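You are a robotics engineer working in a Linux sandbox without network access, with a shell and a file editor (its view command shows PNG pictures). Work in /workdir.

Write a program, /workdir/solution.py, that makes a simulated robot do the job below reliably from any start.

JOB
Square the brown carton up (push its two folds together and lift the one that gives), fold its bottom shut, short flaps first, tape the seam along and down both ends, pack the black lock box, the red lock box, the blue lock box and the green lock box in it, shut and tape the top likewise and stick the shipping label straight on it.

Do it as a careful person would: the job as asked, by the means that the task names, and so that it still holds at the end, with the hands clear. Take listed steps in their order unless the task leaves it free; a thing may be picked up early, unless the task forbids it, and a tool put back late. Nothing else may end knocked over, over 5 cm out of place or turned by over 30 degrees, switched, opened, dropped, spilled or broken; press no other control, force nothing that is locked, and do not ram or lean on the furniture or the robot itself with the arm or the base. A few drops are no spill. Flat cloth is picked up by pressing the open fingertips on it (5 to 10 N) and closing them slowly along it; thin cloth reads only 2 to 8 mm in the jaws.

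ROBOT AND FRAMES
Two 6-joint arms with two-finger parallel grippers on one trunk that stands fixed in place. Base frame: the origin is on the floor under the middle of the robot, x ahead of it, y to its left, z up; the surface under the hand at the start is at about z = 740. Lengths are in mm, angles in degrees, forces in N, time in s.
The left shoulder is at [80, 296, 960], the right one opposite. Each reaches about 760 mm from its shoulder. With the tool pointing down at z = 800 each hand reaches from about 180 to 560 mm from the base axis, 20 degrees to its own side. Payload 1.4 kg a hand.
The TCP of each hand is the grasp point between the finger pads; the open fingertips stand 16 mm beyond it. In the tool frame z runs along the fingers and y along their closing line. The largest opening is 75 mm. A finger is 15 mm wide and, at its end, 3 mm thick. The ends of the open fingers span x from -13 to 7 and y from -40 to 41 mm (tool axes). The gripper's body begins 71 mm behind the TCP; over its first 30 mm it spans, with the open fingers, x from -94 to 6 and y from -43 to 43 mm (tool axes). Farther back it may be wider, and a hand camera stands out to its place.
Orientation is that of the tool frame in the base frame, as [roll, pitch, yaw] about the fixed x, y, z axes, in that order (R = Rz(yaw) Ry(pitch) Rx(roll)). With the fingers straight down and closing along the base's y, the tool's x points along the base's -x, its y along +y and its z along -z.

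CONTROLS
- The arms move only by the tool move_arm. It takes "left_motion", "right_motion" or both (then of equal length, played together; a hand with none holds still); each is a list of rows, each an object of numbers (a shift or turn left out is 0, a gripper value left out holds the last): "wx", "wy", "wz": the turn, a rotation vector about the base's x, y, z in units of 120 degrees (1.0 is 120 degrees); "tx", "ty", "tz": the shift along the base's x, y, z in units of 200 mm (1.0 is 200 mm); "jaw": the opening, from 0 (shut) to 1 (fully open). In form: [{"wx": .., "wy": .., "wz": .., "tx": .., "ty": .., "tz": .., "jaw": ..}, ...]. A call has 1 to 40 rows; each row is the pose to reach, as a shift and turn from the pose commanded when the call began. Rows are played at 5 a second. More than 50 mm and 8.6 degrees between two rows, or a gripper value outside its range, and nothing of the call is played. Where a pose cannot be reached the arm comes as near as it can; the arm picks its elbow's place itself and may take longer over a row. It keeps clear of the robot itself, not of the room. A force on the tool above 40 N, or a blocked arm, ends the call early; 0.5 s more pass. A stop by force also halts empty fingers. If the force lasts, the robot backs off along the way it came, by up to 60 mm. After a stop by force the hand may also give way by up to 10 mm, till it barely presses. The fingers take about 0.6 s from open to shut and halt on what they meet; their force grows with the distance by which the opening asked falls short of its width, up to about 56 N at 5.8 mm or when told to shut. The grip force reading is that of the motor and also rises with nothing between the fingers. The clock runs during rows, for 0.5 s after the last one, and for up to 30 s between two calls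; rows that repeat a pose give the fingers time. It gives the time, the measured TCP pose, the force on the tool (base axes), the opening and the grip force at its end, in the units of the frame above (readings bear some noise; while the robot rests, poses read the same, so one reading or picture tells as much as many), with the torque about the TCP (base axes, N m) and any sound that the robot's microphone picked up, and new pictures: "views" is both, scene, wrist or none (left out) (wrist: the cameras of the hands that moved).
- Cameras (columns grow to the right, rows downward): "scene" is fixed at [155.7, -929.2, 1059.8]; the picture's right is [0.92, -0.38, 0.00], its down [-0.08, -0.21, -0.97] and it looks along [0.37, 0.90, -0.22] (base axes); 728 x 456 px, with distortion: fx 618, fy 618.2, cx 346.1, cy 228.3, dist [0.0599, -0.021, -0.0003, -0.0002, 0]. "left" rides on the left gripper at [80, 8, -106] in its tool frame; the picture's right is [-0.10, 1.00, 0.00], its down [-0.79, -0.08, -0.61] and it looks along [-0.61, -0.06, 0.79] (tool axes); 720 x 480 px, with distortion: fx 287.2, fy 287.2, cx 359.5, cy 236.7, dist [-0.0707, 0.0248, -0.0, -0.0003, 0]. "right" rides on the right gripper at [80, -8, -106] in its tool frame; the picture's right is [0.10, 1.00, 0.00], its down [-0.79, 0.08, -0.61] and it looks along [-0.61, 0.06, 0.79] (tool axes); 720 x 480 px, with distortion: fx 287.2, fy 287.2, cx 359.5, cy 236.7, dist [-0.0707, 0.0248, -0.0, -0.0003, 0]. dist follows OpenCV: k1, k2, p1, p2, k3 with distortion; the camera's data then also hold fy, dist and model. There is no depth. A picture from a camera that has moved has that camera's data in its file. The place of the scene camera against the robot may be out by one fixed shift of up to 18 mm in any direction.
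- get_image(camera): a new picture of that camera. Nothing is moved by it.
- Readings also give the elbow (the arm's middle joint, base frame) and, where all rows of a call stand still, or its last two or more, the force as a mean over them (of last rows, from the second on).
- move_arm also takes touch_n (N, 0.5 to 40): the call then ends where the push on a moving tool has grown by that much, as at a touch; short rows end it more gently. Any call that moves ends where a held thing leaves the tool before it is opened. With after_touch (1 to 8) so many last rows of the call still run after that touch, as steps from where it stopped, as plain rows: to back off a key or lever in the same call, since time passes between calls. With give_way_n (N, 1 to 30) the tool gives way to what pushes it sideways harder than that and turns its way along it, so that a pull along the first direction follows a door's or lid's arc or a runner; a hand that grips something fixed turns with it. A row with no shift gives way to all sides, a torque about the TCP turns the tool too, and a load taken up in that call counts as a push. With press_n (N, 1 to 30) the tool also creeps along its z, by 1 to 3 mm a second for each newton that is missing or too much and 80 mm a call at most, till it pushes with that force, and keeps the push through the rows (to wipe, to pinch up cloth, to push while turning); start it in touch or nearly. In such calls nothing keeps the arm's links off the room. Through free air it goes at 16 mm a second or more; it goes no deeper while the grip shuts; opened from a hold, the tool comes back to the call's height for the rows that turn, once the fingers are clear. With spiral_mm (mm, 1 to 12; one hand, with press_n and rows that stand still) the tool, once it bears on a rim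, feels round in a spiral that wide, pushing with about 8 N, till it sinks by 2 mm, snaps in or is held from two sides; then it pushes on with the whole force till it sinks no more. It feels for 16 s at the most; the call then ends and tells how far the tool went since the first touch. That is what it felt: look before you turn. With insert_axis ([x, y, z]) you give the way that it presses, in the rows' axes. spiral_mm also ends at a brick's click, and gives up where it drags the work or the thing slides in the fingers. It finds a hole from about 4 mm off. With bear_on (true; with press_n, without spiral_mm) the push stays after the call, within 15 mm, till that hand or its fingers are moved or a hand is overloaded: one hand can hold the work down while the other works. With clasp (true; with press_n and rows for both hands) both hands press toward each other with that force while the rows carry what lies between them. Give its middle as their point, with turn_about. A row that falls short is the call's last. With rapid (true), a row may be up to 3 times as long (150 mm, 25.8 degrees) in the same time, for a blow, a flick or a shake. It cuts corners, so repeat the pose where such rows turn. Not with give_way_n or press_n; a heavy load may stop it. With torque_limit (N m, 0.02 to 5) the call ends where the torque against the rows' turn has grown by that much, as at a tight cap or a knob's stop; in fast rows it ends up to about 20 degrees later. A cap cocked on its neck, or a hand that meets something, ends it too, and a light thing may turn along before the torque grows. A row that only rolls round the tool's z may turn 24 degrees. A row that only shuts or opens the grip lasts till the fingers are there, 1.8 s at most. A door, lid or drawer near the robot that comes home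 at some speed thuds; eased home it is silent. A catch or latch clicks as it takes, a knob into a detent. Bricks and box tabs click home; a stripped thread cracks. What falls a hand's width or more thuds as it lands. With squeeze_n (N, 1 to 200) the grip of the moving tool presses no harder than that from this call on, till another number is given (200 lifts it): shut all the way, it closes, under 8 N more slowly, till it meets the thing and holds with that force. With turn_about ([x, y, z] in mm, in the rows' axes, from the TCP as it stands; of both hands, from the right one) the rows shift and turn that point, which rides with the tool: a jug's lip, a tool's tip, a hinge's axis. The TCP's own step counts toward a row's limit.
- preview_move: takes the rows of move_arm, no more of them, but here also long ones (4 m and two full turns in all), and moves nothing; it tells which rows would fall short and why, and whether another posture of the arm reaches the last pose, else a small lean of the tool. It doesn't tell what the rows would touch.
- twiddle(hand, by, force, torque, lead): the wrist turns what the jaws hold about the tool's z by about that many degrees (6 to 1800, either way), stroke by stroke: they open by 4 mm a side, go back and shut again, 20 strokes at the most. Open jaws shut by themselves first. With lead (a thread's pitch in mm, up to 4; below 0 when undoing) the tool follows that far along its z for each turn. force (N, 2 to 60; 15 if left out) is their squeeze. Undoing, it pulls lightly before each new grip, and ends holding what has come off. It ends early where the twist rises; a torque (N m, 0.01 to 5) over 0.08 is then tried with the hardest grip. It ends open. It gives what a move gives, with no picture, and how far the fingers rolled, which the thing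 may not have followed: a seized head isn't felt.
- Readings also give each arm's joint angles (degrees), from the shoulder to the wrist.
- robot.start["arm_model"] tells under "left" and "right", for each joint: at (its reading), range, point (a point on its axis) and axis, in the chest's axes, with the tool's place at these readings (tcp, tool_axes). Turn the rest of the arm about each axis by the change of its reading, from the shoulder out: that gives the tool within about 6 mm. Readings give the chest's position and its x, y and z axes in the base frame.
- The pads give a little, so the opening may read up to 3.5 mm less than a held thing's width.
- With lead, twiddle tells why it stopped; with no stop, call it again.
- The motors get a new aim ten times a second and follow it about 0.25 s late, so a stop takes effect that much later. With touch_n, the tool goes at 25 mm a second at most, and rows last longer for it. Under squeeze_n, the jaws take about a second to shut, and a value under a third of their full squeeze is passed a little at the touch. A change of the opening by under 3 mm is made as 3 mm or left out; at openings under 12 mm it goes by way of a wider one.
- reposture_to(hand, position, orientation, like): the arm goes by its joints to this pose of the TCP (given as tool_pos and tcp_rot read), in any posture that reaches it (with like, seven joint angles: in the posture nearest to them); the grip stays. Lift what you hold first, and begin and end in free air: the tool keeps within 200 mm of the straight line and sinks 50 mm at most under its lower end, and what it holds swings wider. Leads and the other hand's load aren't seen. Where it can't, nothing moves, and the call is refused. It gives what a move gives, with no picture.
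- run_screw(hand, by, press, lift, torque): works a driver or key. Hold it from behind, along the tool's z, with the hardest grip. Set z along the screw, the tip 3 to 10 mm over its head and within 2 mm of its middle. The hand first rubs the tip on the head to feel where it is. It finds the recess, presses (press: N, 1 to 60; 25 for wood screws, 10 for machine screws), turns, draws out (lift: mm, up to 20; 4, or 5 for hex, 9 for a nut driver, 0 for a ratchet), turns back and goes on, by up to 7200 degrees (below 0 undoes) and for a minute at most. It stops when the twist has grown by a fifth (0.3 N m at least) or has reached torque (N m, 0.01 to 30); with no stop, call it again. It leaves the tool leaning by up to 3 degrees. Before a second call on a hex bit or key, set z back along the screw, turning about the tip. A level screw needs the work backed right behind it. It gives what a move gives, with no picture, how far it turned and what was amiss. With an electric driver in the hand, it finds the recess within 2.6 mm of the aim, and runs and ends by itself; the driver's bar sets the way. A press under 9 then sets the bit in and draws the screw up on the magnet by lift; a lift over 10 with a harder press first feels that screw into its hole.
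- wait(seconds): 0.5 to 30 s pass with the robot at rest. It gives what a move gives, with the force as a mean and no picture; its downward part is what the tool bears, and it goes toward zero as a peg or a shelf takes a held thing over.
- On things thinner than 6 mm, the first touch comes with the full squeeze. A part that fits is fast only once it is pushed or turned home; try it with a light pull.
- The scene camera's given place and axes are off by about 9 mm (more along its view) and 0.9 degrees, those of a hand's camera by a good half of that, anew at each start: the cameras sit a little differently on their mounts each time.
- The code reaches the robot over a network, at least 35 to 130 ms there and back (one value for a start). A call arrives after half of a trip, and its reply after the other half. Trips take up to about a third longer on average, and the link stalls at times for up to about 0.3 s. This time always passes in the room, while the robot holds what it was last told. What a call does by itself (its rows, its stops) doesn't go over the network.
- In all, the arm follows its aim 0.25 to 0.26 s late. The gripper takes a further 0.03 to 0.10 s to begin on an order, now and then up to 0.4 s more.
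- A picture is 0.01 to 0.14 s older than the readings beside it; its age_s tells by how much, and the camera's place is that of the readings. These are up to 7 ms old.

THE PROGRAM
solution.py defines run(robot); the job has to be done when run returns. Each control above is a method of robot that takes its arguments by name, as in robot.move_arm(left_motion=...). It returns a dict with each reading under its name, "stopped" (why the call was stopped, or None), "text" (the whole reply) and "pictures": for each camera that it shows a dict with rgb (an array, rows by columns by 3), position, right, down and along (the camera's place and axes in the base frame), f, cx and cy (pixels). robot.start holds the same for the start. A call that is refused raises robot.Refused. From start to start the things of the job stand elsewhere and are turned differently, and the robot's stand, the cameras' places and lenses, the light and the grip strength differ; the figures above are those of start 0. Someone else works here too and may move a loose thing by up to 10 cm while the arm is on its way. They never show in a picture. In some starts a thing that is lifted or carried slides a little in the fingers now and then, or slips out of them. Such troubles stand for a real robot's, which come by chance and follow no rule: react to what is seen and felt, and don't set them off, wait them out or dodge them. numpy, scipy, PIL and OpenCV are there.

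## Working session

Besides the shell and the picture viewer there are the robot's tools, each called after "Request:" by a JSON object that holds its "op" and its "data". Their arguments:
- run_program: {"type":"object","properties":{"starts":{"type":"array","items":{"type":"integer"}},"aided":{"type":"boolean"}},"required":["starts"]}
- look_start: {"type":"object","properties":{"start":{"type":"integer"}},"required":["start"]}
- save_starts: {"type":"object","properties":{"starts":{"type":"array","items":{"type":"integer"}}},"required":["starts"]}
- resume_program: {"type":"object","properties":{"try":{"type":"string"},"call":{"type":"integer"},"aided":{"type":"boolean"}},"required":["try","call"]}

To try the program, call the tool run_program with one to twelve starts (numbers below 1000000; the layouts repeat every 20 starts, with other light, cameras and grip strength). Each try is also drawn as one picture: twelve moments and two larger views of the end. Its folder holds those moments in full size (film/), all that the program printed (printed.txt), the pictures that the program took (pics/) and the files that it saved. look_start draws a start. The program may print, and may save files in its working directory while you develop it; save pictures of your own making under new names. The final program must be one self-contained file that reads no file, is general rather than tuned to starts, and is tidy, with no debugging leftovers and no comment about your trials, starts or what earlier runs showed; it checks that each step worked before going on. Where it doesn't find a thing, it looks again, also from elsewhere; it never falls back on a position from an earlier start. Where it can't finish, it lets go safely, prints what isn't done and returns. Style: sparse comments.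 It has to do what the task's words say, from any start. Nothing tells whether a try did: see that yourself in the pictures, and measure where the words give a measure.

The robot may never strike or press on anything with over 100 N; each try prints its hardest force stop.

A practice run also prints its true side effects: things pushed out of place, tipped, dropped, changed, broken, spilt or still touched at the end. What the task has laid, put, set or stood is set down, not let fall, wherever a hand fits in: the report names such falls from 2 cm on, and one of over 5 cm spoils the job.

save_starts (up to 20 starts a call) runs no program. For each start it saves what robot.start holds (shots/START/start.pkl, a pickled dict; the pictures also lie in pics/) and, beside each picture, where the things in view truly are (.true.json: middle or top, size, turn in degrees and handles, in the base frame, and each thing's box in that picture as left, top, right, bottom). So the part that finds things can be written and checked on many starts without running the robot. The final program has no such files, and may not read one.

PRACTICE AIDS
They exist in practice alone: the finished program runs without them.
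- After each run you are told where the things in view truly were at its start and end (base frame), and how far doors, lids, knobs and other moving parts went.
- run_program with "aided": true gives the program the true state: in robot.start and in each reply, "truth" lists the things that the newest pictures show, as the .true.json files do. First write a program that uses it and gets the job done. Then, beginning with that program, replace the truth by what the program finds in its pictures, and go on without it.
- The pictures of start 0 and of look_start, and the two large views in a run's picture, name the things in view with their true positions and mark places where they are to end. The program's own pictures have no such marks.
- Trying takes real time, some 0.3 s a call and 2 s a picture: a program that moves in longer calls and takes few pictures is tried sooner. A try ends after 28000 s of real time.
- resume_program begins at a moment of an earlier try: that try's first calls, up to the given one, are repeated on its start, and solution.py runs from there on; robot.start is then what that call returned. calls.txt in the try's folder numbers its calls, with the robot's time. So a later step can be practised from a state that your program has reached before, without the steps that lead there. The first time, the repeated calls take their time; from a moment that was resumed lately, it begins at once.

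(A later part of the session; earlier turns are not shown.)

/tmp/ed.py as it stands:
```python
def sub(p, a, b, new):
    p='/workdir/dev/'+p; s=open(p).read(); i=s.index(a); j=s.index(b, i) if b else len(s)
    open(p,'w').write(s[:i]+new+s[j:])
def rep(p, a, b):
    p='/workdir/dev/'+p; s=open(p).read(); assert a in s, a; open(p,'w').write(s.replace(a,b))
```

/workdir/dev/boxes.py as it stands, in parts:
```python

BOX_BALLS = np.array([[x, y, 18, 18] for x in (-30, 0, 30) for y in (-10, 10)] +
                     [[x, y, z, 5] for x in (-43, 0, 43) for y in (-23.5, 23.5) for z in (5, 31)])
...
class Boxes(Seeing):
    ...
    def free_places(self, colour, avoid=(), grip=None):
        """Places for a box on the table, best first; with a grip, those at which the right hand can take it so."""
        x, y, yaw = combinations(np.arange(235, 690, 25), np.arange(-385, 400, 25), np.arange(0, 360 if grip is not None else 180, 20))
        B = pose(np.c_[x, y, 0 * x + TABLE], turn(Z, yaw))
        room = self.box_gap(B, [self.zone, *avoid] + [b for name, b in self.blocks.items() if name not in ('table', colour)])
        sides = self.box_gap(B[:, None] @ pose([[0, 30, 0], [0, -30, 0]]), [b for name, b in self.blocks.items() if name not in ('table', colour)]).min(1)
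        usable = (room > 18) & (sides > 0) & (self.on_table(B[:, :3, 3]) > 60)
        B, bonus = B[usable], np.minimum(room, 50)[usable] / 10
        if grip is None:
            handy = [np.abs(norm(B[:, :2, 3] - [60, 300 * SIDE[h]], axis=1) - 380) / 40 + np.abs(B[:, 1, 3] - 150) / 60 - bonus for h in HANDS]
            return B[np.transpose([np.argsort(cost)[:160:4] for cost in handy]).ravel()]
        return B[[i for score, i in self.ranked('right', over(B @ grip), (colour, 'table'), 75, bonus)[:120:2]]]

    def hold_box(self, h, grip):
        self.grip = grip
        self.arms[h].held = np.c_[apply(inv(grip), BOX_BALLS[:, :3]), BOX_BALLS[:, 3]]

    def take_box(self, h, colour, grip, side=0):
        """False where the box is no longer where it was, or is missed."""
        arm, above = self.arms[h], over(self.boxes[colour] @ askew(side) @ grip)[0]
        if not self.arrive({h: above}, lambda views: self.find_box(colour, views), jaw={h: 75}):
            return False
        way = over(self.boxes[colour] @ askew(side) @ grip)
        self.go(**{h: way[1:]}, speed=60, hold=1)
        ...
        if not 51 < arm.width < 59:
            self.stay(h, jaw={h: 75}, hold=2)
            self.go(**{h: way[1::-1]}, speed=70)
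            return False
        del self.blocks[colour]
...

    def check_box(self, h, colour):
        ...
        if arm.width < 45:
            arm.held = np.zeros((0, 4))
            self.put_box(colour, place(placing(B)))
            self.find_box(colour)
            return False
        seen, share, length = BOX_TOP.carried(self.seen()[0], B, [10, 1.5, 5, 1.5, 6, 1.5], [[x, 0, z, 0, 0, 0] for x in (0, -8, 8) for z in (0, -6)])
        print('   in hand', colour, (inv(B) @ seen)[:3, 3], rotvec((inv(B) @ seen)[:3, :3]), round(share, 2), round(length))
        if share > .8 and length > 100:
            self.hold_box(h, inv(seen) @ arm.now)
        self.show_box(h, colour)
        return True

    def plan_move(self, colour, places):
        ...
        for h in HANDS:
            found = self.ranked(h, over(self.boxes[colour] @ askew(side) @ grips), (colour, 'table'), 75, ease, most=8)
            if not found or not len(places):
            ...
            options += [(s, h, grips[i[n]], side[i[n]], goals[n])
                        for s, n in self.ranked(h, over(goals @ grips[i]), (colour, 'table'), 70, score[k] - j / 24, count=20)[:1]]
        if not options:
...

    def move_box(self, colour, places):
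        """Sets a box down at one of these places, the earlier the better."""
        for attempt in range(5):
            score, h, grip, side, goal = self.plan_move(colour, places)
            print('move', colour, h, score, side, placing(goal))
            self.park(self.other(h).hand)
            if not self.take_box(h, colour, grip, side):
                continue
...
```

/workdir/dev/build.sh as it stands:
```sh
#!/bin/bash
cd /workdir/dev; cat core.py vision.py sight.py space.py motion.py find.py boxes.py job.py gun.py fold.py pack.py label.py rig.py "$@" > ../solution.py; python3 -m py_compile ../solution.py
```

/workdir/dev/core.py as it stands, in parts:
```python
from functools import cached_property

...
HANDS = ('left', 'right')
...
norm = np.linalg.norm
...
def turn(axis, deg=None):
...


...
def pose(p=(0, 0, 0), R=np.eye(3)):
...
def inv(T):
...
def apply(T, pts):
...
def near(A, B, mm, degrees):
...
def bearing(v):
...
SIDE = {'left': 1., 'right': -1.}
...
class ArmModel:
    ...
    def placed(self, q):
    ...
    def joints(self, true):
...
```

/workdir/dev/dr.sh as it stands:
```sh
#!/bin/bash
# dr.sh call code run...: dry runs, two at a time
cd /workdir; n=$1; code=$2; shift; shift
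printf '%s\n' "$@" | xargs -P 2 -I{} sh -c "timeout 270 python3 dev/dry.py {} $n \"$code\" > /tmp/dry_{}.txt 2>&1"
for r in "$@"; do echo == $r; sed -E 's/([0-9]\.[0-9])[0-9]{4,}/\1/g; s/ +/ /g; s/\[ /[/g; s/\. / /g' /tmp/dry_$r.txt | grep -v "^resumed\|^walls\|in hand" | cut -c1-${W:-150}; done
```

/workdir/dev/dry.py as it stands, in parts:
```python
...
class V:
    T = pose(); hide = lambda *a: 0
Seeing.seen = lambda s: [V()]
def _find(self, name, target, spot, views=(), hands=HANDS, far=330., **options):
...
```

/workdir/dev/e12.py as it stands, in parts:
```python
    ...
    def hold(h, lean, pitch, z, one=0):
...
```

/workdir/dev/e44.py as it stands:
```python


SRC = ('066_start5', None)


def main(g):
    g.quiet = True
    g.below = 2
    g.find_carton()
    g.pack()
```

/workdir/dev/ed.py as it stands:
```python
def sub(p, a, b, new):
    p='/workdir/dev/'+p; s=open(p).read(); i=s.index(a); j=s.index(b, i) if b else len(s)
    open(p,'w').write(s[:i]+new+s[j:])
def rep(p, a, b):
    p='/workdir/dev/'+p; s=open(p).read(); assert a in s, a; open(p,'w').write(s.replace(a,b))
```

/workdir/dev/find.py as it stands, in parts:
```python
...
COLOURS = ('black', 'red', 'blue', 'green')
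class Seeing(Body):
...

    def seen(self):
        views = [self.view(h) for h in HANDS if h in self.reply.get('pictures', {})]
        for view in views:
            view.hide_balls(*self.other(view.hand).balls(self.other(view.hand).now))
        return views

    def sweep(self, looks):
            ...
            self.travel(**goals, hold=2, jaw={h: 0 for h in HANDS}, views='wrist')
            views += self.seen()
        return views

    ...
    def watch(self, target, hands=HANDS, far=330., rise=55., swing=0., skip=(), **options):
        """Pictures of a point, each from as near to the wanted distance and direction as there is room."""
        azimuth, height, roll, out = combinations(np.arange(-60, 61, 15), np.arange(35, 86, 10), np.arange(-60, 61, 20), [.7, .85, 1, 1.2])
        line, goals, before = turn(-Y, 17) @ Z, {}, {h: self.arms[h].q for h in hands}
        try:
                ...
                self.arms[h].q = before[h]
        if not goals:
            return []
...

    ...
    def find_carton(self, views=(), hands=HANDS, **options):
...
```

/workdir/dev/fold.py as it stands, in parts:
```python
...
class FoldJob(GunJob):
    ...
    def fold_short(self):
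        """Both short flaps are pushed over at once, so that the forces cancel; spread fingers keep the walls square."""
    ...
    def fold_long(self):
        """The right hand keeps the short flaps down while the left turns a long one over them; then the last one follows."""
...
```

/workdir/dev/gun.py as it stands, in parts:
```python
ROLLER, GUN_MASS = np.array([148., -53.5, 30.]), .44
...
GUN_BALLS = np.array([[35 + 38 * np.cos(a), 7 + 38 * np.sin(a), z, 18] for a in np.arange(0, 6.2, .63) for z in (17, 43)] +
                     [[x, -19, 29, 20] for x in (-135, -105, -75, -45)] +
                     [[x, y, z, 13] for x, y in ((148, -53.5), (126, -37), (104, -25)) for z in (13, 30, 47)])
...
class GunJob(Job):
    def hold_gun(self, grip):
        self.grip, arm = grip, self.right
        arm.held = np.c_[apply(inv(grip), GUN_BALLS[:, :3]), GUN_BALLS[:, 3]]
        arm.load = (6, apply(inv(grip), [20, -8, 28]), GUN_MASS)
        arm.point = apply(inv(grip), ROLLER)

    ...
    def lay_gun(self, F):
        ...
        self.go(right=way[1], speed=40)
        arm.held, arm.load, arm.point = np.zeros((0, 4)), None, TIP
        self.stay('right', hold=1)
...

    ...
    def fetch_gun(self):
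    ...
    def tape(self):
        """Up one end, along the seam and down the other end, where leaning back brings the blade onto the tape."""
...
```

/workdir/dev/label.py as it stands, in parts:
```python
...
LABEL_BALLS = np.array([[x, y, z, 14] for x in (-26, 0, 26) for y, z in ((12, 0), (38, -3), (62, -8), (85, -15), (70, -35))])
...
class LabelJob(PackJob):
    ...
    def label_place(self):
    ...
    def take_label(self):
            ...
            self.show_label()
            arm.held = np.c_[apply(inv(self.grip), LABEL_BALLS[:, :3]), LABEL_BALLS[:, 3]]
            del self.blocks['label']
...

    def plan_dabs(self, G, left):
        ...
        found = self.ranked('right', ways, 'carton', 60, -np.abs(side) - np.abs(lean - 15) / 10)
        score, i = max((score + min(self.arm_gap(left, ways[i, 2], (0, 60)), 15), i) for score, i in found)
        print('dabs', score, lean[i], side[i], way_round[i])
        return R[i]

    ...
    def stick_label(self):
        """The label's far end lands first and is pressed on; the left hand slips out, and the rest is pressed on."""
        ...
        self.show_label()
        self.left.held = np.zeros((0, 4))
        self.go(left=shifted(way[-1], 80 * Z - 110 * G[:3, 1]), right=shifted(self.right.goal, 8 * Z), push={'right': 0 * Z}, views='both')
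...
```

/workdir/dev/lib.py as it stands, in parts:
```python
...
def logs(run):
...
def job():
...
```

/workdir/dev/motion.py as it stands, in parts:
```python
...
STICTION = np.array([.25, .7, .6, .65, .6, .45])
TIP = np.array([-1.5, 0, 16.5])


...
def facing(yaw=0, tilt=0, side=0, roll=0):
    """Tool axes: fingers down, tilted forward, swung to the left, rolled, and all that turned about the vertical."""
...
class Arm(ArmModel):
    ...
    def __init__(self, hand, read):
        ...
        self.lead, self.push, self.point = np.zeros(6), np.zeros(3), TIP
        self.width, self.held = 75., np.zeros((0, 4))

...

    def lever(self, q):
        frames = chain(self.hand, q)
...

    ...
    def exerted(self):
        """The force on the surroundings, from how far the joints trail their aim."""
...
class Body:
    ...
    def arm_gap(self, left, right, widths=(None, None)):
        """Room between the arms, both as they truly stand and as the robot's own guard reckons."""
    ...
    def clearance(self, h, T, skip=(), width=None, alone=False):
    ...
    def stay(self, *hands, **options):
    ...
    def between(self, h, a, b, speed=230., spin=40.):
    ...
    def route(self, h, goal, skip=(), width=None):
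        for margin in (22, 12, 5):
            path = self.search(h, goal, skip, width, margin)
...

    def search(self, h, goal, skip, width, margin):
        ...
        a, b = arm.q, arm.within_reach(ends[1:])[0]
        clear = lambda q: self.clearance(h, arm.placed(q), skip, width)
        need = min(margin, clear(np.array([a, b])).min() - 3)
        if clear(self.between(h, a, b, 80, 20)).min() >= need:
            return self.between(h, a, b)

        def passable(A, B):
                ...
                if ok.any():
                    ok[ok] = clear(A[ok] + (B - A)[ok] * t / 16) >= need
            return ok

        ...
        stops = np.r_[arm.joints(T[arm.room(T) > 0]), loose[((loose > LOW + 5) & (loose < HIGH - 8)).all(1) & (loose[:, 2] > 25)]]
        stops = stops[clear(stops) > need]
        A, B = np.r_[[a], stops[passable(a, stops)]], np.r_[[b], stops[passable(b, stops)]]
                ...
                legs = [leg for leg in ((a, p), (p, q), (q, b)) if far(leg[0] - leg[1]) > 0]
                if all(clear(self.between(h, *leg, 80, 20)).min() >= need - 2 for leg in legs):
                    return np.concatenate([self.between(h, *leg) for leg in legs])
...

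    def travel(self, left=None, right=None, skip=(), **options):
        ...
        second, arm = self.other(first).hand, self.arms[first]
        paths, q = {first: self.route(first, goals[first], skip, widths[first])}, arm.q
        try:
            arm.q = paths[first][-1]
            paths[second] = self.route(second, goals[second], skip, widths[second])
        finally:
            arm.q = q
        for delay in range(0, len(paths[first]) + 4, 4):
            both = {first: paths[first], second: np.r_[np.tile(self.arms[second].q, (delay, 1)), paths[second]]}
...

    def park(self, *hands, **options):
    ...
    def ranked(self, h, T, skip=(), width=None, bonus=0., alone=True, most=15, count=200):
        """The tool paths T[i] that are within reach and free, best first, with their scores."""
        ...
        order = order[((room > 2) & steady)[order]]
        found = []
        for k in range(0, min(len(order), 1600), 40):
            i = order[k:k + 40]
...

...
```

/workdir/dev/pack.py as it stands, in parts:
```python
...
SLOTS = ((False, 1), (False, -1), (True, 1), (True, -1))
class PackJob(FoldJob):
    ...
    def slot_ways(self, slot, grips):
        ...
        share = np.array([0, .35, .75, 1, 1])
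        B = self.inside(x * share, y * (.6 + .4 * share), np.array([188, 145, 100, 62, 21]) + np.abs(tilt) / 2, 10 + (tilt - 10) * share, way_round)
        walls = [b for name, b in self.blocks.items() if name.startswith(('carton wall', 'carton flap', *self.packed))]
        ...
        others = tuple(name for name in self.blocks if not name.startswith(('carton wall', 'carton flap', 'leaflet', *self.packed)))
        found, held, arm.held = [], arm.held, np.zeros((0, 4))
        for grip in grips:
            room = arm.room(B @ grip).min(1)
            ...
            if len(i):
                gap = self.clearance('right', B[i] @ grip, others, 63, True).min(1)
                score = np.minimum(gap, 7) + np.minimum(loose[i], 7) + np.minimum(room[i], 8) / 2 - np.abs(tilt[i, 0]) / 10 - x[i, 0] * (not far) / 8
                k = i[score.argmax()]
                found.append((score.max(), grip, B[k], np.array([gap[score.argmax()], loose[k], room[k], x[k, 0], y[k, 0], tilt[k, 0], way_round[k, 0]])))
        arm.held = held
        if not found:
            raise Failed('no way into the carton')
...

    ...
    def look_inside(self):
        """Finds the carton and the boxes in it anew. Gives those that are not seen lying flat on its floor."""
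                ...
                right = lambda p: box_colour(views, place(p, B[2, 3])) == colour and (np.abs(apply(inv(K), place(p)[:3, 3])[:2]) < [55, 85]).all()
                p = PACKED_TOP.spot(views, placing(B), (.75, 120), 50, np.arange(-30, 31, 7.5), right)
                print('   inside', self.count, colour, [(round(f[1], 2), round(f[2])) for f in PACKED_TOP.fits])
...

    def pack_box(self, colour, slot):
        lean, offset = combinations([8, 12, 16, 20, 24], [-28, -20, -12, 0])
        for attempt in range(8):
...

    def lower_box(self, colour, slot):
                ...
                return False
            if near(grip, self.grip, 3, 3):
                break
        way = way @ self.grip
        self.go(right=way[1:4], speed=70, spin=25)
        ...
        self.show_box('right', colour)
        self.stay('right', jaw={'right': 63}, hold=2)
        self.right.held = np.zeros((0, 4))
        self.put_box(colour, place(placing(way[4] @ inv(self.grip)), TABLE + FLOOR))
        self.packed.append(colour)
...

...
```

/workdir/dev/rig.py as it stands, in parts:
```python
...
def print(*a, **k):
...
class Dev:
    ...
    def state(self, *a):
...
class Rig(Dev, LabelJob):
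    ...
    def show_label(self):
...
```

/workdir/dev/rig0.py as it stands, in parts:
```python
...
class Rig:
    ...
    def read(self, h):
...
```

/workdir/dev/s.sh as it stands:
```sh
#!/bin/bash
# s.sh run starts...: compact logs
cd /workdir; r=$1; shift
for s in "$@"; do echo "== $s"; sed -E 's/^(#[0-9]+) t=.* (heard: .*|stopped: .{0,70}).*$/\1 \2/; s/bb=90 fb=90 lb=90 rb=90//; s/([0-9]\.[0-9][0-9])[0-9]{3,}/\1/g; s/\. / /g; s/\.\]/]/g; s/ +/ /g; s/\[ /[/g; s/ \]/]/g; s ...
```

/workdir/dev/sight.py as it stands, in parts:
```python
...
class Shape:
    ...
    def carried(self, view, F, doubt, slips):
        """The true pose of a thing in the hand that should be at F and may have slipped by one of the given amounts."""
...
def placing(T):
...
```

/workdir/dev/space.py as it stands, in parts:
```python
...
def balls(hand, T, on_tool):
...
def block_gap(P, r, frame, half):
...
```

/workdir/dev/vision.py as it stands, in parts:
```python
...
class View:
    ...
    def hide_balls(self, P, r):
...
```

```bash
cd /workdir/dev; cat > /tmp/a.py <<'EOF'
exec(open('/workdir/dev/lib.py').read())
L=logs('068_start5'); b=job()
for n in (184,185,186,187,188,189):
    l=L[n]
    for h in HANDS: b.arms[h].__dict__.update(l['arms'][h])
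    b.blocks=dict(L[185]['memo']['blocks']); K=L[185]['memo']['carton']
    a=b.right; P,r=a.balls(a.now)
    out=[]
    for name,blk in b.blocks.items():
        if name.startswith(('carton wall','carton flap')):
            g=np.array([block_gap(P[i:i+1],r[i:i+1],*blk) for i in range(len(r))]); i=g.argmin()
            if g[i]<12: out.append((name[7:],round(g[i]),int(i),r[i],apply(inv(K),P[i]).round()))
    T={t['name'][13:]:t for t in l['reply'].get('truth',[])}
    print(n,apply(inv(K),a.tip),apply(inv(K),apply(a.goal,TIP)),a.exerted(),T.get('back top flap',{}).get('now'),out)
EOF
python3 /tmp/a.py; python3 mont.py ../v/m.png 2 .9 ../runs/068_start5/c185_right.png ../runs/068_start5/c195_right.png
```

```text
184 [ 82.6 261.9  19.9] [ 86.2 264.4  31.2] [-0.7  0.   1.9] 1.2 []
185 [ -1.4  17.4 146.4] [ -0.5  18.4 149.2] [0.2 0.1 0.7] 0.1 []
186 [38.7 42.2 81.8] [-12.4  40.1  23.1] [ -3.6  -2.1 -10.6] 58.6 [('flap 000', 5, 111, np.float64(5.0), array([66., 99., 79.])), ('flap 090', 6, 113, np.float64(5.0), array([ 21., 100.,  65.]))]
187 [13.1 44.1  9.3] [-12.4  40.1 -17.9] [-1.5 -1.8 -4.9] 115.7 [('wall 90', 3, 113, np.float64(5.0), array([ -6., 102.,  -5.])), ('flap 090', 12, 112, np.float64(5.0), array([ 36., 100.,  28.]))]
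188 [10.2 40.4  5.7] [-12.4  40.1 -17.9] [-1.2 -1.3 -3.1] 115.5 [('wall 90', 7, 114, np.float64(5.0), array([-14.,  98.,  16.]))]
189 [ -3.2  17.5 140. ] [ -0.4  18.5 149. ] [ 0.7 -0.1  2.1] 105.2 []
```

View /workdir/v/m.png

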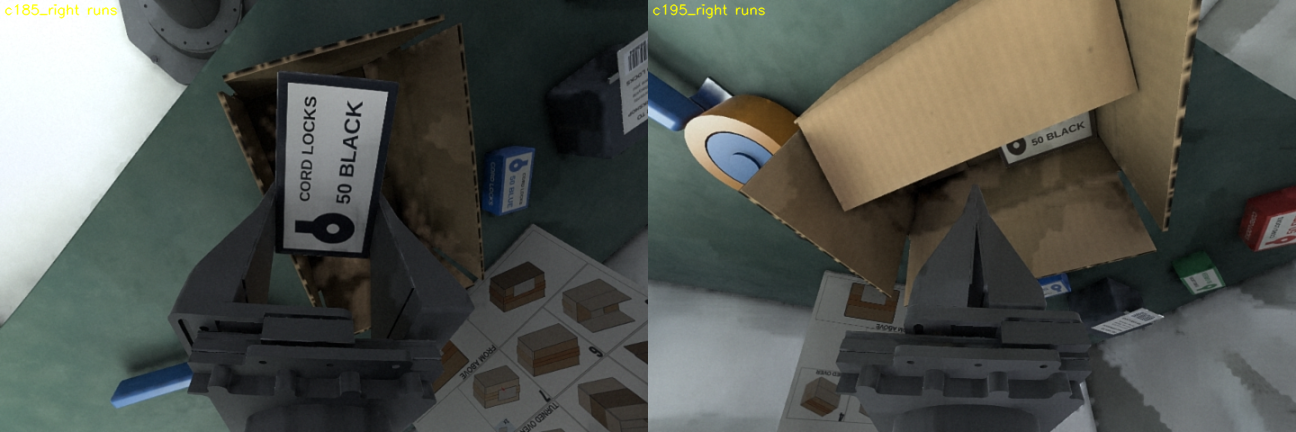

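```bash
cd /workdir/dev; cat > /tmp/e.py <<'EOF'
from ed import *
rep('motion.py', """        clear = lambda q: self.clearance(h, arm.placed(q), skip, width)
        need = min(margin, clear(np.array([a, b])).min() - 3)
        if clear(self.between(h, a, b, 80, 20)).min() >= need:
            return self.between(h, a, b)
""", """        tight = self.clearance(h, ends, skip, width) - 3

        def clear(q):
            T = arm.placed(q)
            need = (tight + margin / 80 * norm(T[:, None, :3, 3] - ends[:, :3, 3], axis=-1)).min(1)
            return self.clearance(h, T, skip, width) - np.minimum(need, margin)

        if clear(self.between(h, a, b, 80, 20)).min() >= 0:
            return self.between(h, a, b)
""")
rep('motion.py', "ok[ok] = clear(A[ok] + (B - A)[ok] * t / 16) >= need", "ok[ok] = clear(A[ok] + (B - A)[ok] * t / 16) >= 0")
rep('motion.py', "stops = stops[clear(stops) > need]", "stops = stops[clear(stops) > 0]")
rep('motion.py', ".min() >= need - 2 for leg in legs)", ".min() >= -2 for leg in legs)")
rep('motion.py', "for margin in (22, 12, 5):", "for margin in (25, 18, 12, 5, 0):")
rep('motion.py', """    def lever(self, q):""", """    def hold(self, grip, balls, middle=(0, 0, 0), mass=0):
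        \"\"\"Takes on a thing, given by its spheres and its weight in its own frame, in which the tool is at grip.\"\"\"
        self.grip, self.load = grip, (6, apply(inv(grip), middle), mass)
        self.held = np.c_[apply(inv(grip), balls[:, :3]), balls[:, 3]]

    def drop(self):
        self.held, self.load, self.point = np.zeros((0, 4)), None, TIP

    def lever(self, q):""")
rep('boxes.py', """        self.grip = grip
        self.arms[h].held = np.c_[apply(inv(grip), BOX_BALLS[:, :3]), BOX_BALLS[:, 3]]
""", """        self.grip = grip
        self.arms[h].hold(grip, BOX_BALLS, 18 * Z, BOX_MASS)
""")
rep('boxes.py', "BOX_BALLS = np", "BOX_MASS = .2\nBOX_BALLS = np")
rep('boxes.py', "            arm.held = np.zeros((0, 4))\n", "            arm.drop()\n")
rep('boxes.py', """            self.stay(h, jaw={h: 75}, hold=2)
            self.arms[h].held = np.zeros((0, 4))
""", """            self.arms[h].drop()
            self.stay(h, hold=1)
            self.stay(h, jaw={h: 75}, hold=2)
""")
rep('gun.py', """        arm.held = np.c_[apply(inv(grip), GUN_BALLS[:, :3]), GUN_BALLS[:, 3]]
        arm.load = (6, apply(inv(grip), [20, -8, 28]), GUN_MASS)
""", """        arm.hold(grip, GUN_BALLS, [20, -8, 28], GUN_MASS)
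""")
rep('gun.py', "arm.held, arm.load, arm.point = np.zeros((0, 4)), None, TIP", "arm.drop()")
rep('motion.py', "self.grip, self.load = grip, (6, apply(inv(grip), middle), mass)", "self.load = (6, apply(inv(grip), middle), mass)")
rep('label.py', "arm.held = np.c_[apply(inv(self.grip), LABEL_BALLS[:, :3]), LABEL_BALLS[:, 3]]", "arm.hold(self.grip, LABEL_BALLS)")
rep('label.py', "self.left.held = np.zeros((0, 4))", "self.left.drop()")
rep('pack.py', """        self.stay('right', jaw={'right': 63}, hold=2)
        self.right.held = np.zeros((0, 4))
""", """        self.right.drop()
        self.stay('right', hold=1)
        self.stay('right', jaw={'right': 63}, hold=2)
""")
rep('pack.py', "np.array([188, 145, 100, 62, 21]) + np.abs(tilt) / 2, 10 + (tilt - 10) * share", "np.array([195, 145, 100, 62, 21]) + np.abs(tilt) / 2, 15 + (tilt - 15) * np.minimum(1.6 * share, 1)")
rep('pack.py', """            if near(grip, self.grip, 3, 3):
                break
""", """            if self.find_carton(self.seen(True)) and near(grip, self.grip, 3, 3) and near(self.right.goal, way[0] @ grip, 5, 5):
                break
""")
rep('find.py', """    def seen(self):
        views = [self.view(h) for h in HANDS if h in self.reply.get('pictures', {})]
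        for view in views:
            view.hide_balls(*self.other(view.hand).balls(self.other(view.hand).now))
""", """    def seen(self, past_load=True):
        views = [self.view(h) for h in HANDS if h in self.reply.get('pictures', {})]
        for view in views:
            arm, other = self.arms[view.hand], self.other(view.hand)
            view.hide_balls(*other.balls(other.now))
            if past_load:
                view.hide_balls(apply(arm.now, arm.held[:, :3]), arm.held[:, 3] + 6)
""")
rep('pack.py', "self.seen(True)", "self.seen()")
rep('boxes.py', "BOX_TOP.carried(self.seen()[0]", "BOX_TOP.carried(self.seen(False)[0]")
rep('dry.py', "Seeing.seen = lambda s: [V()]", "Seeing.seen = lambda s, *a: [V()]")
EOF
PYTHONPATH=. python3 /tmp/e.py; ./build.sh e44.py; ./dr.sh 168 "main(g)" 066_start5 | grep -v inside
```

```text
== 066_start5
move black left 28.5 0 [360 115 -20.]
slot black 18.1 [6.8 7.5 13.1 -6 54 4 90 ] [-28 0 20.] [-0 -12 -0.]
draw 0.0 [8, 8, 10, 90]
unseen set()
move red left 29.0 0 [360 115 -20.]
slot red 16.7 [5.4 7.5 19.5 -6 -54 4 -90 ] [-0 0 20.] [-0 -20 0.]
draw 1.7 [8, 20, 0, -90]
unseen set()
move blue left 25.8 0 [360 -360 120.]
slot blue 14.4 [5.4 7.5 11.3 34 54 20 90 ] [-28 -0 20.] [-0 -12 0.]
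unseen set()
move green left 28.5 0 [360 115 -20.]
slot green 15.1 [6.1 7.5 21.2 34 -54 20 -90 ] [-28 0 20.] [-0 -12 -0.]
unseen set()
 end 639.4 30
```

```bash
cd /workdir/dev; cat > /tmp/e.py <<'EOF'
from ed import *
rep('boxes.py', """            self.hold_box(h, inv(seen) @ arm.now)
""", """            along = B @ pose(apply(inv(B) @ seen, 36 * Z) * X)
            self.hold_box(h, inv(along if near(along @ pose(36 * Z), seen @ pose(36 * Z), 4, 4) else seen) @ arm.now)
""")
EOF
PYTHONPATH=. python3 /tmp/e.py; ./build.sh e44.py
```

```text
(no output)
```

Request:
{"op": "resume_program", "data": {"try": "066_start5", "call": 168, "aided": true}}

```text
start 5: the program ran to its end; ended at 586 s after 66 calls; force stops 0; side effects: ct blue is still touched; picture: runs/069_start5/film.png
truly, at the start (base frame, mm): brown carton middle [379.0, -85.0, 742.0], turned -77.0 degrees; black lock box middle [487.0, 115.0, 758.0], turned 34.0 degrees; brown carton inside top [341.0, -94.0, 818.0], turned -77.0 degrees; red lock box middle [404.0, 296.0, 758.0], turned -128.0 degrees; blue lock box middle [698.0, 78.0, 758.0], turned -35.0 degrees; green lock box middle [550.0, 336.0, 758.0], turned -113.0 degrees; shipping label middle [682.0, 259.0, 815.0], turned -101.0 degrees; brown carton left bottom flap middle [294.0, -69.0, 748.0], turned to 0.0 degrees (shut 90.0, open 0.0); brown carton front bottom flap middle [297.0, -104.0, 742.0], turned to 0.0 degrees (shut 90.0, open 0.0); brown carton left wall middle [371.0, -51.0, 748.0], turned to 2.0 degrees (shut 90.0, open 0.0); brown carton left top flap middle [449.0, -33.0, 748.0], turned to 0.0 degrees (shut 90.0, open 0.0); brown carton front top flap middle [461.0, -67.0, 742.0],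 turned to 0.0 degrees (shut 90.0, open 0.0); brown carton back bottom flap middle [331.0, -250.0, 751.0], turned to 0.0 degrees (shut 90.0, open 0.0); brown carton back wall middle [412.0, -231.0, 751.0], turned to 178.0 degrees (shut 90.0, open 0.0); brown carton right bottom flap middle [342.0, -283.0, 744.0], turned to -0.0 degrees (shut 90.0, open 0.0); brown carton right wall middle [420.0, -266.0, 744.0], turned to 2.0 degrees (shut 90.0, open 0.0)
truly, at the end (base frame, mm): brown carton middle [489.0, -92.0, 787.0], turned -52.0 degrees; blue lock box middle [675.0, 93.0, 792.0], turned -37.0 degrees; green lock box middle [550.0, 336.0, 758.0], turned -113.0 degrees; shipping label middle [682.0, 259.0, 815.0], turned -101.0 degrees; brown carton front top flap middle [489.0, -92.0, 871.0], turned to -0.9 degrees (shut 90.0, open 0.0); label feeder middle [707.0, 254.0, 777.0], turned -101.0 degrees; brown carton left top flap middle [357.0, -49.0, 867.0], turned to 0.0 degrees (shut 90.0, open 0.0); brown carton right top flap middle [495.0, -225.0, 867.0], turned to 0.0 degrees (shut 90.0, open 0.0); brown carton back top flap middle [365.0, -182.0, 871.0], turned to 1.1 degrees (shut 90.0, open 0.0); brown carton front bottom flap middle [459.0, -116.0, 742.0], turned to 90.2 degrees (shut 90.0, open 0.0); brown carton left wall middle [357.0, -49.0, 787.0], turned to 92.4 degrees (shut 90.0, open 0.0); brown carton right wall middle [495.0, -225.0, 787.0], turned to 92.4 degrees (shut 90.0, open 0.0); brown carton right bottom flap middle [473.0, -194.0, 746.0], turned to 89.9 degrees (shut 90.0, open 0.0); brown carton back wall middle [364.0, -182.0, 787.0], turned to 87.6 degrees (shut 90.0, open 0.0); brown carton back bottom flap middle [394.0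, -158.0, 742.0], turned to 90.2 degrees (shut 90.0, open 0.0); carton leaflet middle [939.0, -119.0, 873.0], turned -87.0 degrees
truly, parts that move: brown carton left bottom flap turns from 90 (shut) to 0 (open) degrees: 0 at the start, 0 to 89.9 on the way, 89.9 at the end; brown carton front bottom flap turns from 90 (shut) to 0 (open) degrees: 0 at the start, 0 to 90.2 on the way, 90.2 at the end; brown carton left wall turns from 90 (shut) to 0 (open) degrees: 2 at the start, 2 to 92.4 on the way, 92.4 at the end; brown carton left top flap turns from 90 (shut) to 0 (open) degrees: 0 at the start, 0 to 0 on the way, 0 at the end; brown carton front top flap turns from 90 (shut) to 0 (open) degrees: 0 at the start, -0.9 to 0 on the way, -0.9 at the end; brown carton back bottom flap turns from 90 (shut) to 0 (open) degrees: 0 at the start, 0 to 90.2 on the way, 90.2 at the end; brown carton back wall turns from 90 (shut) to 0 (open) degrees: 178 at the start, 87.6 to 178 on the way, 87.6 at the end; brown carton right bottom flap turns from 90 (shut) to 0 (open) degrees: -0 at the start, -0 to 89.9 on the way, 89.9 at the end
```

```bash
cd /workdir/dev; G='^slot|^draw|drawn|packed|inside|K |stays|carton|FAIL|heard|stop|line|Error' W=190 ./s.sh 069 5
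```

```text
== 5
 found 169 carton [440.2 -132.3 787.5] 39.5 shear -3.4 [-2 -2 0 -0] [(0.86, 3249)] err [1.8 -1.1 0.2 1.7]
 K [435.2 -130.1 787.3] yaw 37.3 bb=90 fb=90 lb=90 rw=92
slot black 16.9 [5.5 7.5 11.6 -6 54 4 90] [-15.9 0 20] [-0 -16 -0]
 stays [0.5 -1.7 -0.4] 0.8 950
 found 186 carton [440.2 -132.3 787.5] 39.5 shear -3.4 [-2 -2 0 -0] [(0.8, 950)] err [1.8 -1.3 0.2 1.4]
 K [435.2 -129.9 787.3] yaw 37.5 bb=90 lb=90 rb=90 rw=92
 K [435.3 -129.8 787.3] yaw 37.6 bb=90 lb=90 rb=90 rw=92
draw 0.12 [8, 8, 15, 90]
 drawn [-19.2 70.4 -18.5] [-0.4 -1 1.5] K [429.7 -132.6 787.3] yaw 39.1 bb=90 lb=90 rb=90 rw=92
 found 196 carton [434.6 -136.6 787.5] 40.8 shear -2.7 [-3 -2 1 -0] [(0.86, 3779)] err [2.2 -2.4 0.2 1.1]
 K [429.2 -133 787.3] yaw 39.3 rw=92
 inside 197 black [(0.96, 105), (0.96, 105), (0.22, 52), (0.19, 49), (0.48, 50)]
 inside 198 black [(1.0, 220)]
 packed black [-46 51.7 -0.3] true (array([-47.3, 50 , 0.7]), 765.0, 0)
slot red 18.4 [7.8 7.5 18.2 -6 -54 4 -90] [-3.9 -0 20] [0 -20 0]
 stays [-1.2 2.3 -0] 0.84 787
 found 214 carton [434.6 -136.6 787.5] 40.8 shear -2.7 [-3 -2 1 -0] [(0.84, 787)] err [2.2 -2.6 0.3 1.1]
 K [429.3 -132.8 787.2] yaw 39.3 bb=90 rb=90 rw=92
 K [429.3 -132.8 787.2] yaw 39.3 bb=90 rb=90 rw=92
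draw 1.75 [8, 20, -5, -90]
 drawn [-15.1 -59.7 -17.6] [-0.9 -0.7 -0.4] K [427 -136.3 787.2] yaw 37.9 bb=90 rb=90 rw=92
 found 224 carton [431.4 -140.9 787.5] 38.7 shear -2.6 [-2 -1 1 -1] [(0.89, 3513)] err [1.9 -2.7 0.2 0.9]
 K [426.2 -137 787.3] yaw 37.3 rw=92
 inside 225 black [(1.0, 105), (1.0, 105), (0.62, 66), (0.27, 59), (0.2, 47)]
 inside 225 red [(1.0, 110), (1.0, 110)]
 inside 226 black [(0.94, 217)]
 inside 226 red [(1.0, 225)]
 packed black [-46.4 47.4 0.1] true (array([-48 , 50.2, 0.8]), 765.0, 0)
 packed red [-43.4 -56.5 3.9] true (array([-43.8, -58.5, 4.8]), 765.0, 0)
FAILED no free way for the left hand to [337 -321 805]
```

```bash
cd /workdir/dev; cat > /tmp/e.py <<'EOF'
from ed import *
rep('boxes.py', "75, bonus)[:120:2]]]", "75, bonus + np.minimum(B[:, 1, 3], 0) / 25)[:120:2]]]")
rep('boxes.py', "(colour, 'table'), 75, ease, most=8)", "(colour, 'table'), 75, ease, False, 8)")
rep('boxes.py', "score[k] - j / 24, count=20)[:1]]", "score[k] - j / 24, False, count=20)[:1]]")
rep('boxes.py', """        for attempt in range(5):
            score, h, grip, side, goal = self.plan_move(colour, places)
            print('move', colour, h, score, side, placing(goal))
            self.park(self.other(h).hand)
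""", """        for attempt in range(5):
            self.park(*HANDS)
            score, h, grip, side, goal = self.plan_move(colour, places)
            print('move', colour, h, score, side, placing(goal))
""")
rep('pack.py', "[8, 12, 16, 20, 24], [-28, -20, -12, 0])", "[16, 20, 24], [-28, -20, -12, -4, 4])")
rep('pack.py', "placing(B), (.75, 120), 50", "placing(B), (.75, 100), 50")
EOF
PYTHONPATH=. python3 /tmp/e.py; cat > e44.py <<'EOF'


SRC = ('069_start5', None)


def main(g):
    g.quiet = True
    for colour, slot in zip(COLOURS[2:], SLOTS[2:]):
        g.pack_box(colour, slot)
        print('unseen', g.look_inside())
    for colour in COLOURS:
        del g.blocks[colour]
    g.end = 'top'
    g.fold_short()
    g.fold_long()
    F = g.gun
    g.fetch_gun()
    g.tape()
    g.lay_gun(F)
    g.find_carton()
    for s in (1, -1):
        g.watch(apply(g.carton, [0, 111 * s, 0]), ('left' if s > 0 else 'right',), 250, 35)
    g.take_label()
    g.stick_label()
    g.watch(g.label_place()[:3, 3], ('right',), 220, 70)
    g.show_label()
    g.state()
EOF
./build.sh e44.py; N=9000 ./dr.sh 226 "main(g)" 069_start5 | grep -v "inside\| dab "
```

```text
== 069_start5
move blue left 26.5 0 [385 90 160.]
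slot blue 13.1 [4.1 7.5 11.7 34 54 20 90 ] [-12 0 20.] [-0 -16 0.]
unseen set()
move green left 29.9 0 [385 90 -20.]
slot green 13.1 [4.1 9 20 34 -51 20 -90 ] [-4 0 20.] [0 -16 0.]
unseen set()
short 35.1 [30 0 180 0.] [20 30 300 0.5]
43.7 0 [1 90 70 90] [-10 -90 -10 -10]
last 35.3 [50 -90 40] [30 0 240 0.] 0
gaps [91.8 72.2 52 40.2 29.2 -11 -57.8 -70.8 -75.6]
steady 13.8 9.0 65 250 60 330
label (10.0, 20, 0, -1)
dabs -3.8 0 0 90
 end 930.6 29
```

```bash
cd /workdir/dev; cat > /tmp/e.py <<'EOF'
from ed import *
rep('core.py', "from functools import cached_property", "from contextlib import contextmanager\nfrom functools import cached_property")
rep('motion.py', """    def drop(self):""", """    @contextmanager
    def supposing(self, **values):
        before = {name: getattr(self, name) for name in values}
        self.__dict__.update(values)
        try:
            yield
        finally:
            self.__dict__.update(before)

    def drop(self):""")
rep('motion.py', "self.held, self.load, self.point = np.zeros((0, 4)), None, TIP", "self.held, self.load, self.point = NOTHING, None, TIP")
rep('motion.py', "self.width, self.held = 75., np.zeros((0, 4))", "self.width, self.held = 75., NOTHING")
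rep('motion.py', "TIP = np.array([-1.5, 0, 16.5])", "TIP = np.array([-1.5, 0, 16.5])\nNOTHING = np.zeros((0, 4))")
rep('motion.py', """        paths, q = {first: self.route(first, goals[first], skip, widths[first])}, arm.q
        try:
            arm.q = paths[first][-1]
            paths[second] = self.route(second, goals[second], skip, widths[second])
        finally:
            arm.q = q
""", """        paths = {first: self.route(first, goals[first], skip, widths[first])}
        with arm.supposing(q=paths[first][-1]):
            paths[second] = self.route(second, goals[second], skip, widths[second])
""")
sub('find.py', "        line, goals, before = turn(-Y, 17)", "        if not goals:", """        line, goals = turn(-Y, 17) @ Z, {}
        for h in hands:
            other, toward = self.other(h), bearing(target - [60, 300 * SIDE[h], 0])
            R = facing(toward + azimuth, 73 - height) @ turn(line, roll)
            T = pose(target, R) @ pose(-far * out[:, None] * line - [80, 8 * SIDE[h], -106])
            bonus = -np.abs(height - rise) / 3 - np.abs(azimuth - swing * SIDE[h]) / 8 - np.abs(roll) / 10 - 20 * np.abs(out - 1)
            with other.supposing(q=other.joints(goals[other.hand]) if goals else other.q):
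                goals.update({h: T[i] for score, i in self.ranked(h, T[:, None], skip, None, bonus, False, 40, 40)[:1]})
""")
rep('pack.py', "        found, held, arm.held = [], arm.held, np.zeros((0, 4))\n", "        found = []\n")
rep('pack.py', "                gap = self.clearance('right', B[i] @ grip, others, 63, True).min(1)\n", "                with arm.supposing(held=NOTHING):\n                    gap = self.clearance('right', B[i] @ grip, others, 63, True).min(1)\n")
rep('pack.py', "        arm.held = held\n", "")
rep('label.py', "        score, i = max((score + min(self.arm_gap(left, ways[i, 2], (0, 60)), 15), i) for score, i in found)\n", "        with self.left.supposing(held=NOTHING):\n            score, i = max((score + min(self.arm_gap(left, ways[i, 2], (0, 60)), 15), i) for score, i in found)\n")
EOF
PYTHONPATH=. python3 /tmp/e.py; ./build.sh e44.py; N=9000 ./dr.sh 226 "main(g)" 069_start5 | grep -v "inside\| dab " | tail -3
```

```text
label (10.0, 20, 0, -1)
dabs 24.4 0 0 90
 end 930.6 29
```

Request:
{"op": "resume_program", "data": {"try": "069_start5", "call": 226, "aided": true}}

```text
start 5: the program ran to its end; ended at 837 s after 124 calls; force stops 0; side effects: ct carton front top is still touched; ct gun is still touched; picture: runs/070_start5/film.png
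truly, at the start (base frame, mm): brown carton middle [379.0, -85.0, 742.0], turned -77.0 degrees; black lock box middle [487.0, 115.0, 758.0], turned 34.0 degrees; brown carton inside top [341.0, -94.0, 818.0], turned -77.0 degrees; red lock box middle [404.0, 296.0, 758.0], turned -128.0 degrees; blue lock box middle [698.0, 78.0, 758.0], turned -35.0 degrees; green lock box middle [550.0, 336.0, 758.0], turned -113.0 degrees; shipping label middle [682.0, 259.0, 815.0], turned -101.0 degrees; brown carton left bottom flap middle [294.0, -69.0, 748.0], turned to 0.0 degrees (shut 90.0, open 0.0); brown carton front bottom flap middle [297.0, -104.0, 742.0], turned to 0.0 degrees (shut 90.0, open 0.0); brown carton left wall middle [371.0, -51.0, 748.0], turned to 2.0 degrees (shut 90.0, open 0.0); brown carton left top flap middle [449.0, -33.0, 748.0], turned to 0.0 degrees (shut 90.0, open 0.0); brown carton front top flap middle [461.0, -67.0, 742.0], turned to 0.0 degrees (shut 90.0, open 0.0); brown carton back bottom flap middle [331.0, -250.0, 751.0], turned to 0.0 degrees (shut 90.0, open 0.0); brown carton back wall middle [412.0, -231.0, 751.0], turned to 178.0 degrees (shut 90.0, open 0.0); brown carton right bottom flap middle [342.0, -283.0, 744.0], turned to -0.0 degrees (shut 90.0, open 0.0); brown carton right wall middle [420.0, -266.0, 744.0], turned to 2.0 degrees (shut 90.0, open 0.0)
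truly, at the end (base frame, mm): brown carton middle [497.0, -80.0, 787.0], turned -47.0 degrees; green lock box middle [500.0, -144.0, 765.0], turned 138.0 degrees; brown carton left top flap middle [388.0, -78.0, 829.0], turned to 90.0 degrees (shut 90.0, open 0.0); blue tape gun middle [341.0, -21.0, 988.0], turned -49.0 degrees; brown carton front top flap middle [469.0, -106.0, 833.0], turned to 90.3 degrees (shut 90.0, open 0.0); brown carton left wall middle [363.0, -50.0, 787.0], turned to 91.4 degrees (shut 90.0, open 0.0); brown carton back top flap middle [410.0, -156.0, 833.0], turned to 90.3 degrees (shut 90.0, open 0.0); brown carton right top flap middle [491.0, -184.0, 829.0], turned to 90.0 degrees (shut 90.0, open 0.0); brown carton back bottom flap middle [410.0, -156.0, 742.0], turned to 90.0 degrees (shut 90.0, open 0.0); brown carton back wall middle [382.0, -182.0, 787.0], turned to 88.6 degrees (shut 90.0, open 0.0); brown carton right wall middle [516.0, -213.0, 787.0], turned to 91.4 degrees (shut 90.0, open 0.0); label feeder middle [707.0, 254.0, 777.0], turned -101.0 degrees
truly, parts that move: brown carton left bottom flap turns from 90 (shut) to 0 (open) degrees: 0 at the start, 0 to 89.9 on the way, 89.8 at the end; brown carton front bottom flap turns from 90 (shut) to 0 (open) degrees: 0 at the start, 0 to 90.2 on the way, 90 at the end; brown carton left wall turns from 90 (shut) to 0 (open) degrees: 2 at the start, 2 to 92.4 on the way, 91.4 at the end; brown carton left top flap turns from 90 (shut) to 0 (open) degrees: 0 at the start, 0 to 120.5 on the way, 90 at the end; brown carton front top flap turns from 90 (shut) to 0 (open) degrees: 0 at the start, -0.9 to 90.3 on the way, 90.3 at the end; brown carton back bottom flap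 turns from 90 (shut) to 0 (open) degrees: 0 at the start, 0 to 90.2 on the way, 90 at the end; brown carton back wall turns from 90 (shut) to 0 (open) degrees: 178 at the start, 87.6 to 178 on the way, 88.6 at the end; brown carton right bottom flap turns from 90 (shut) to 0 (open) degrees: -0 at the start, -0 to 89.9 on the way, 89.8 at the end
```

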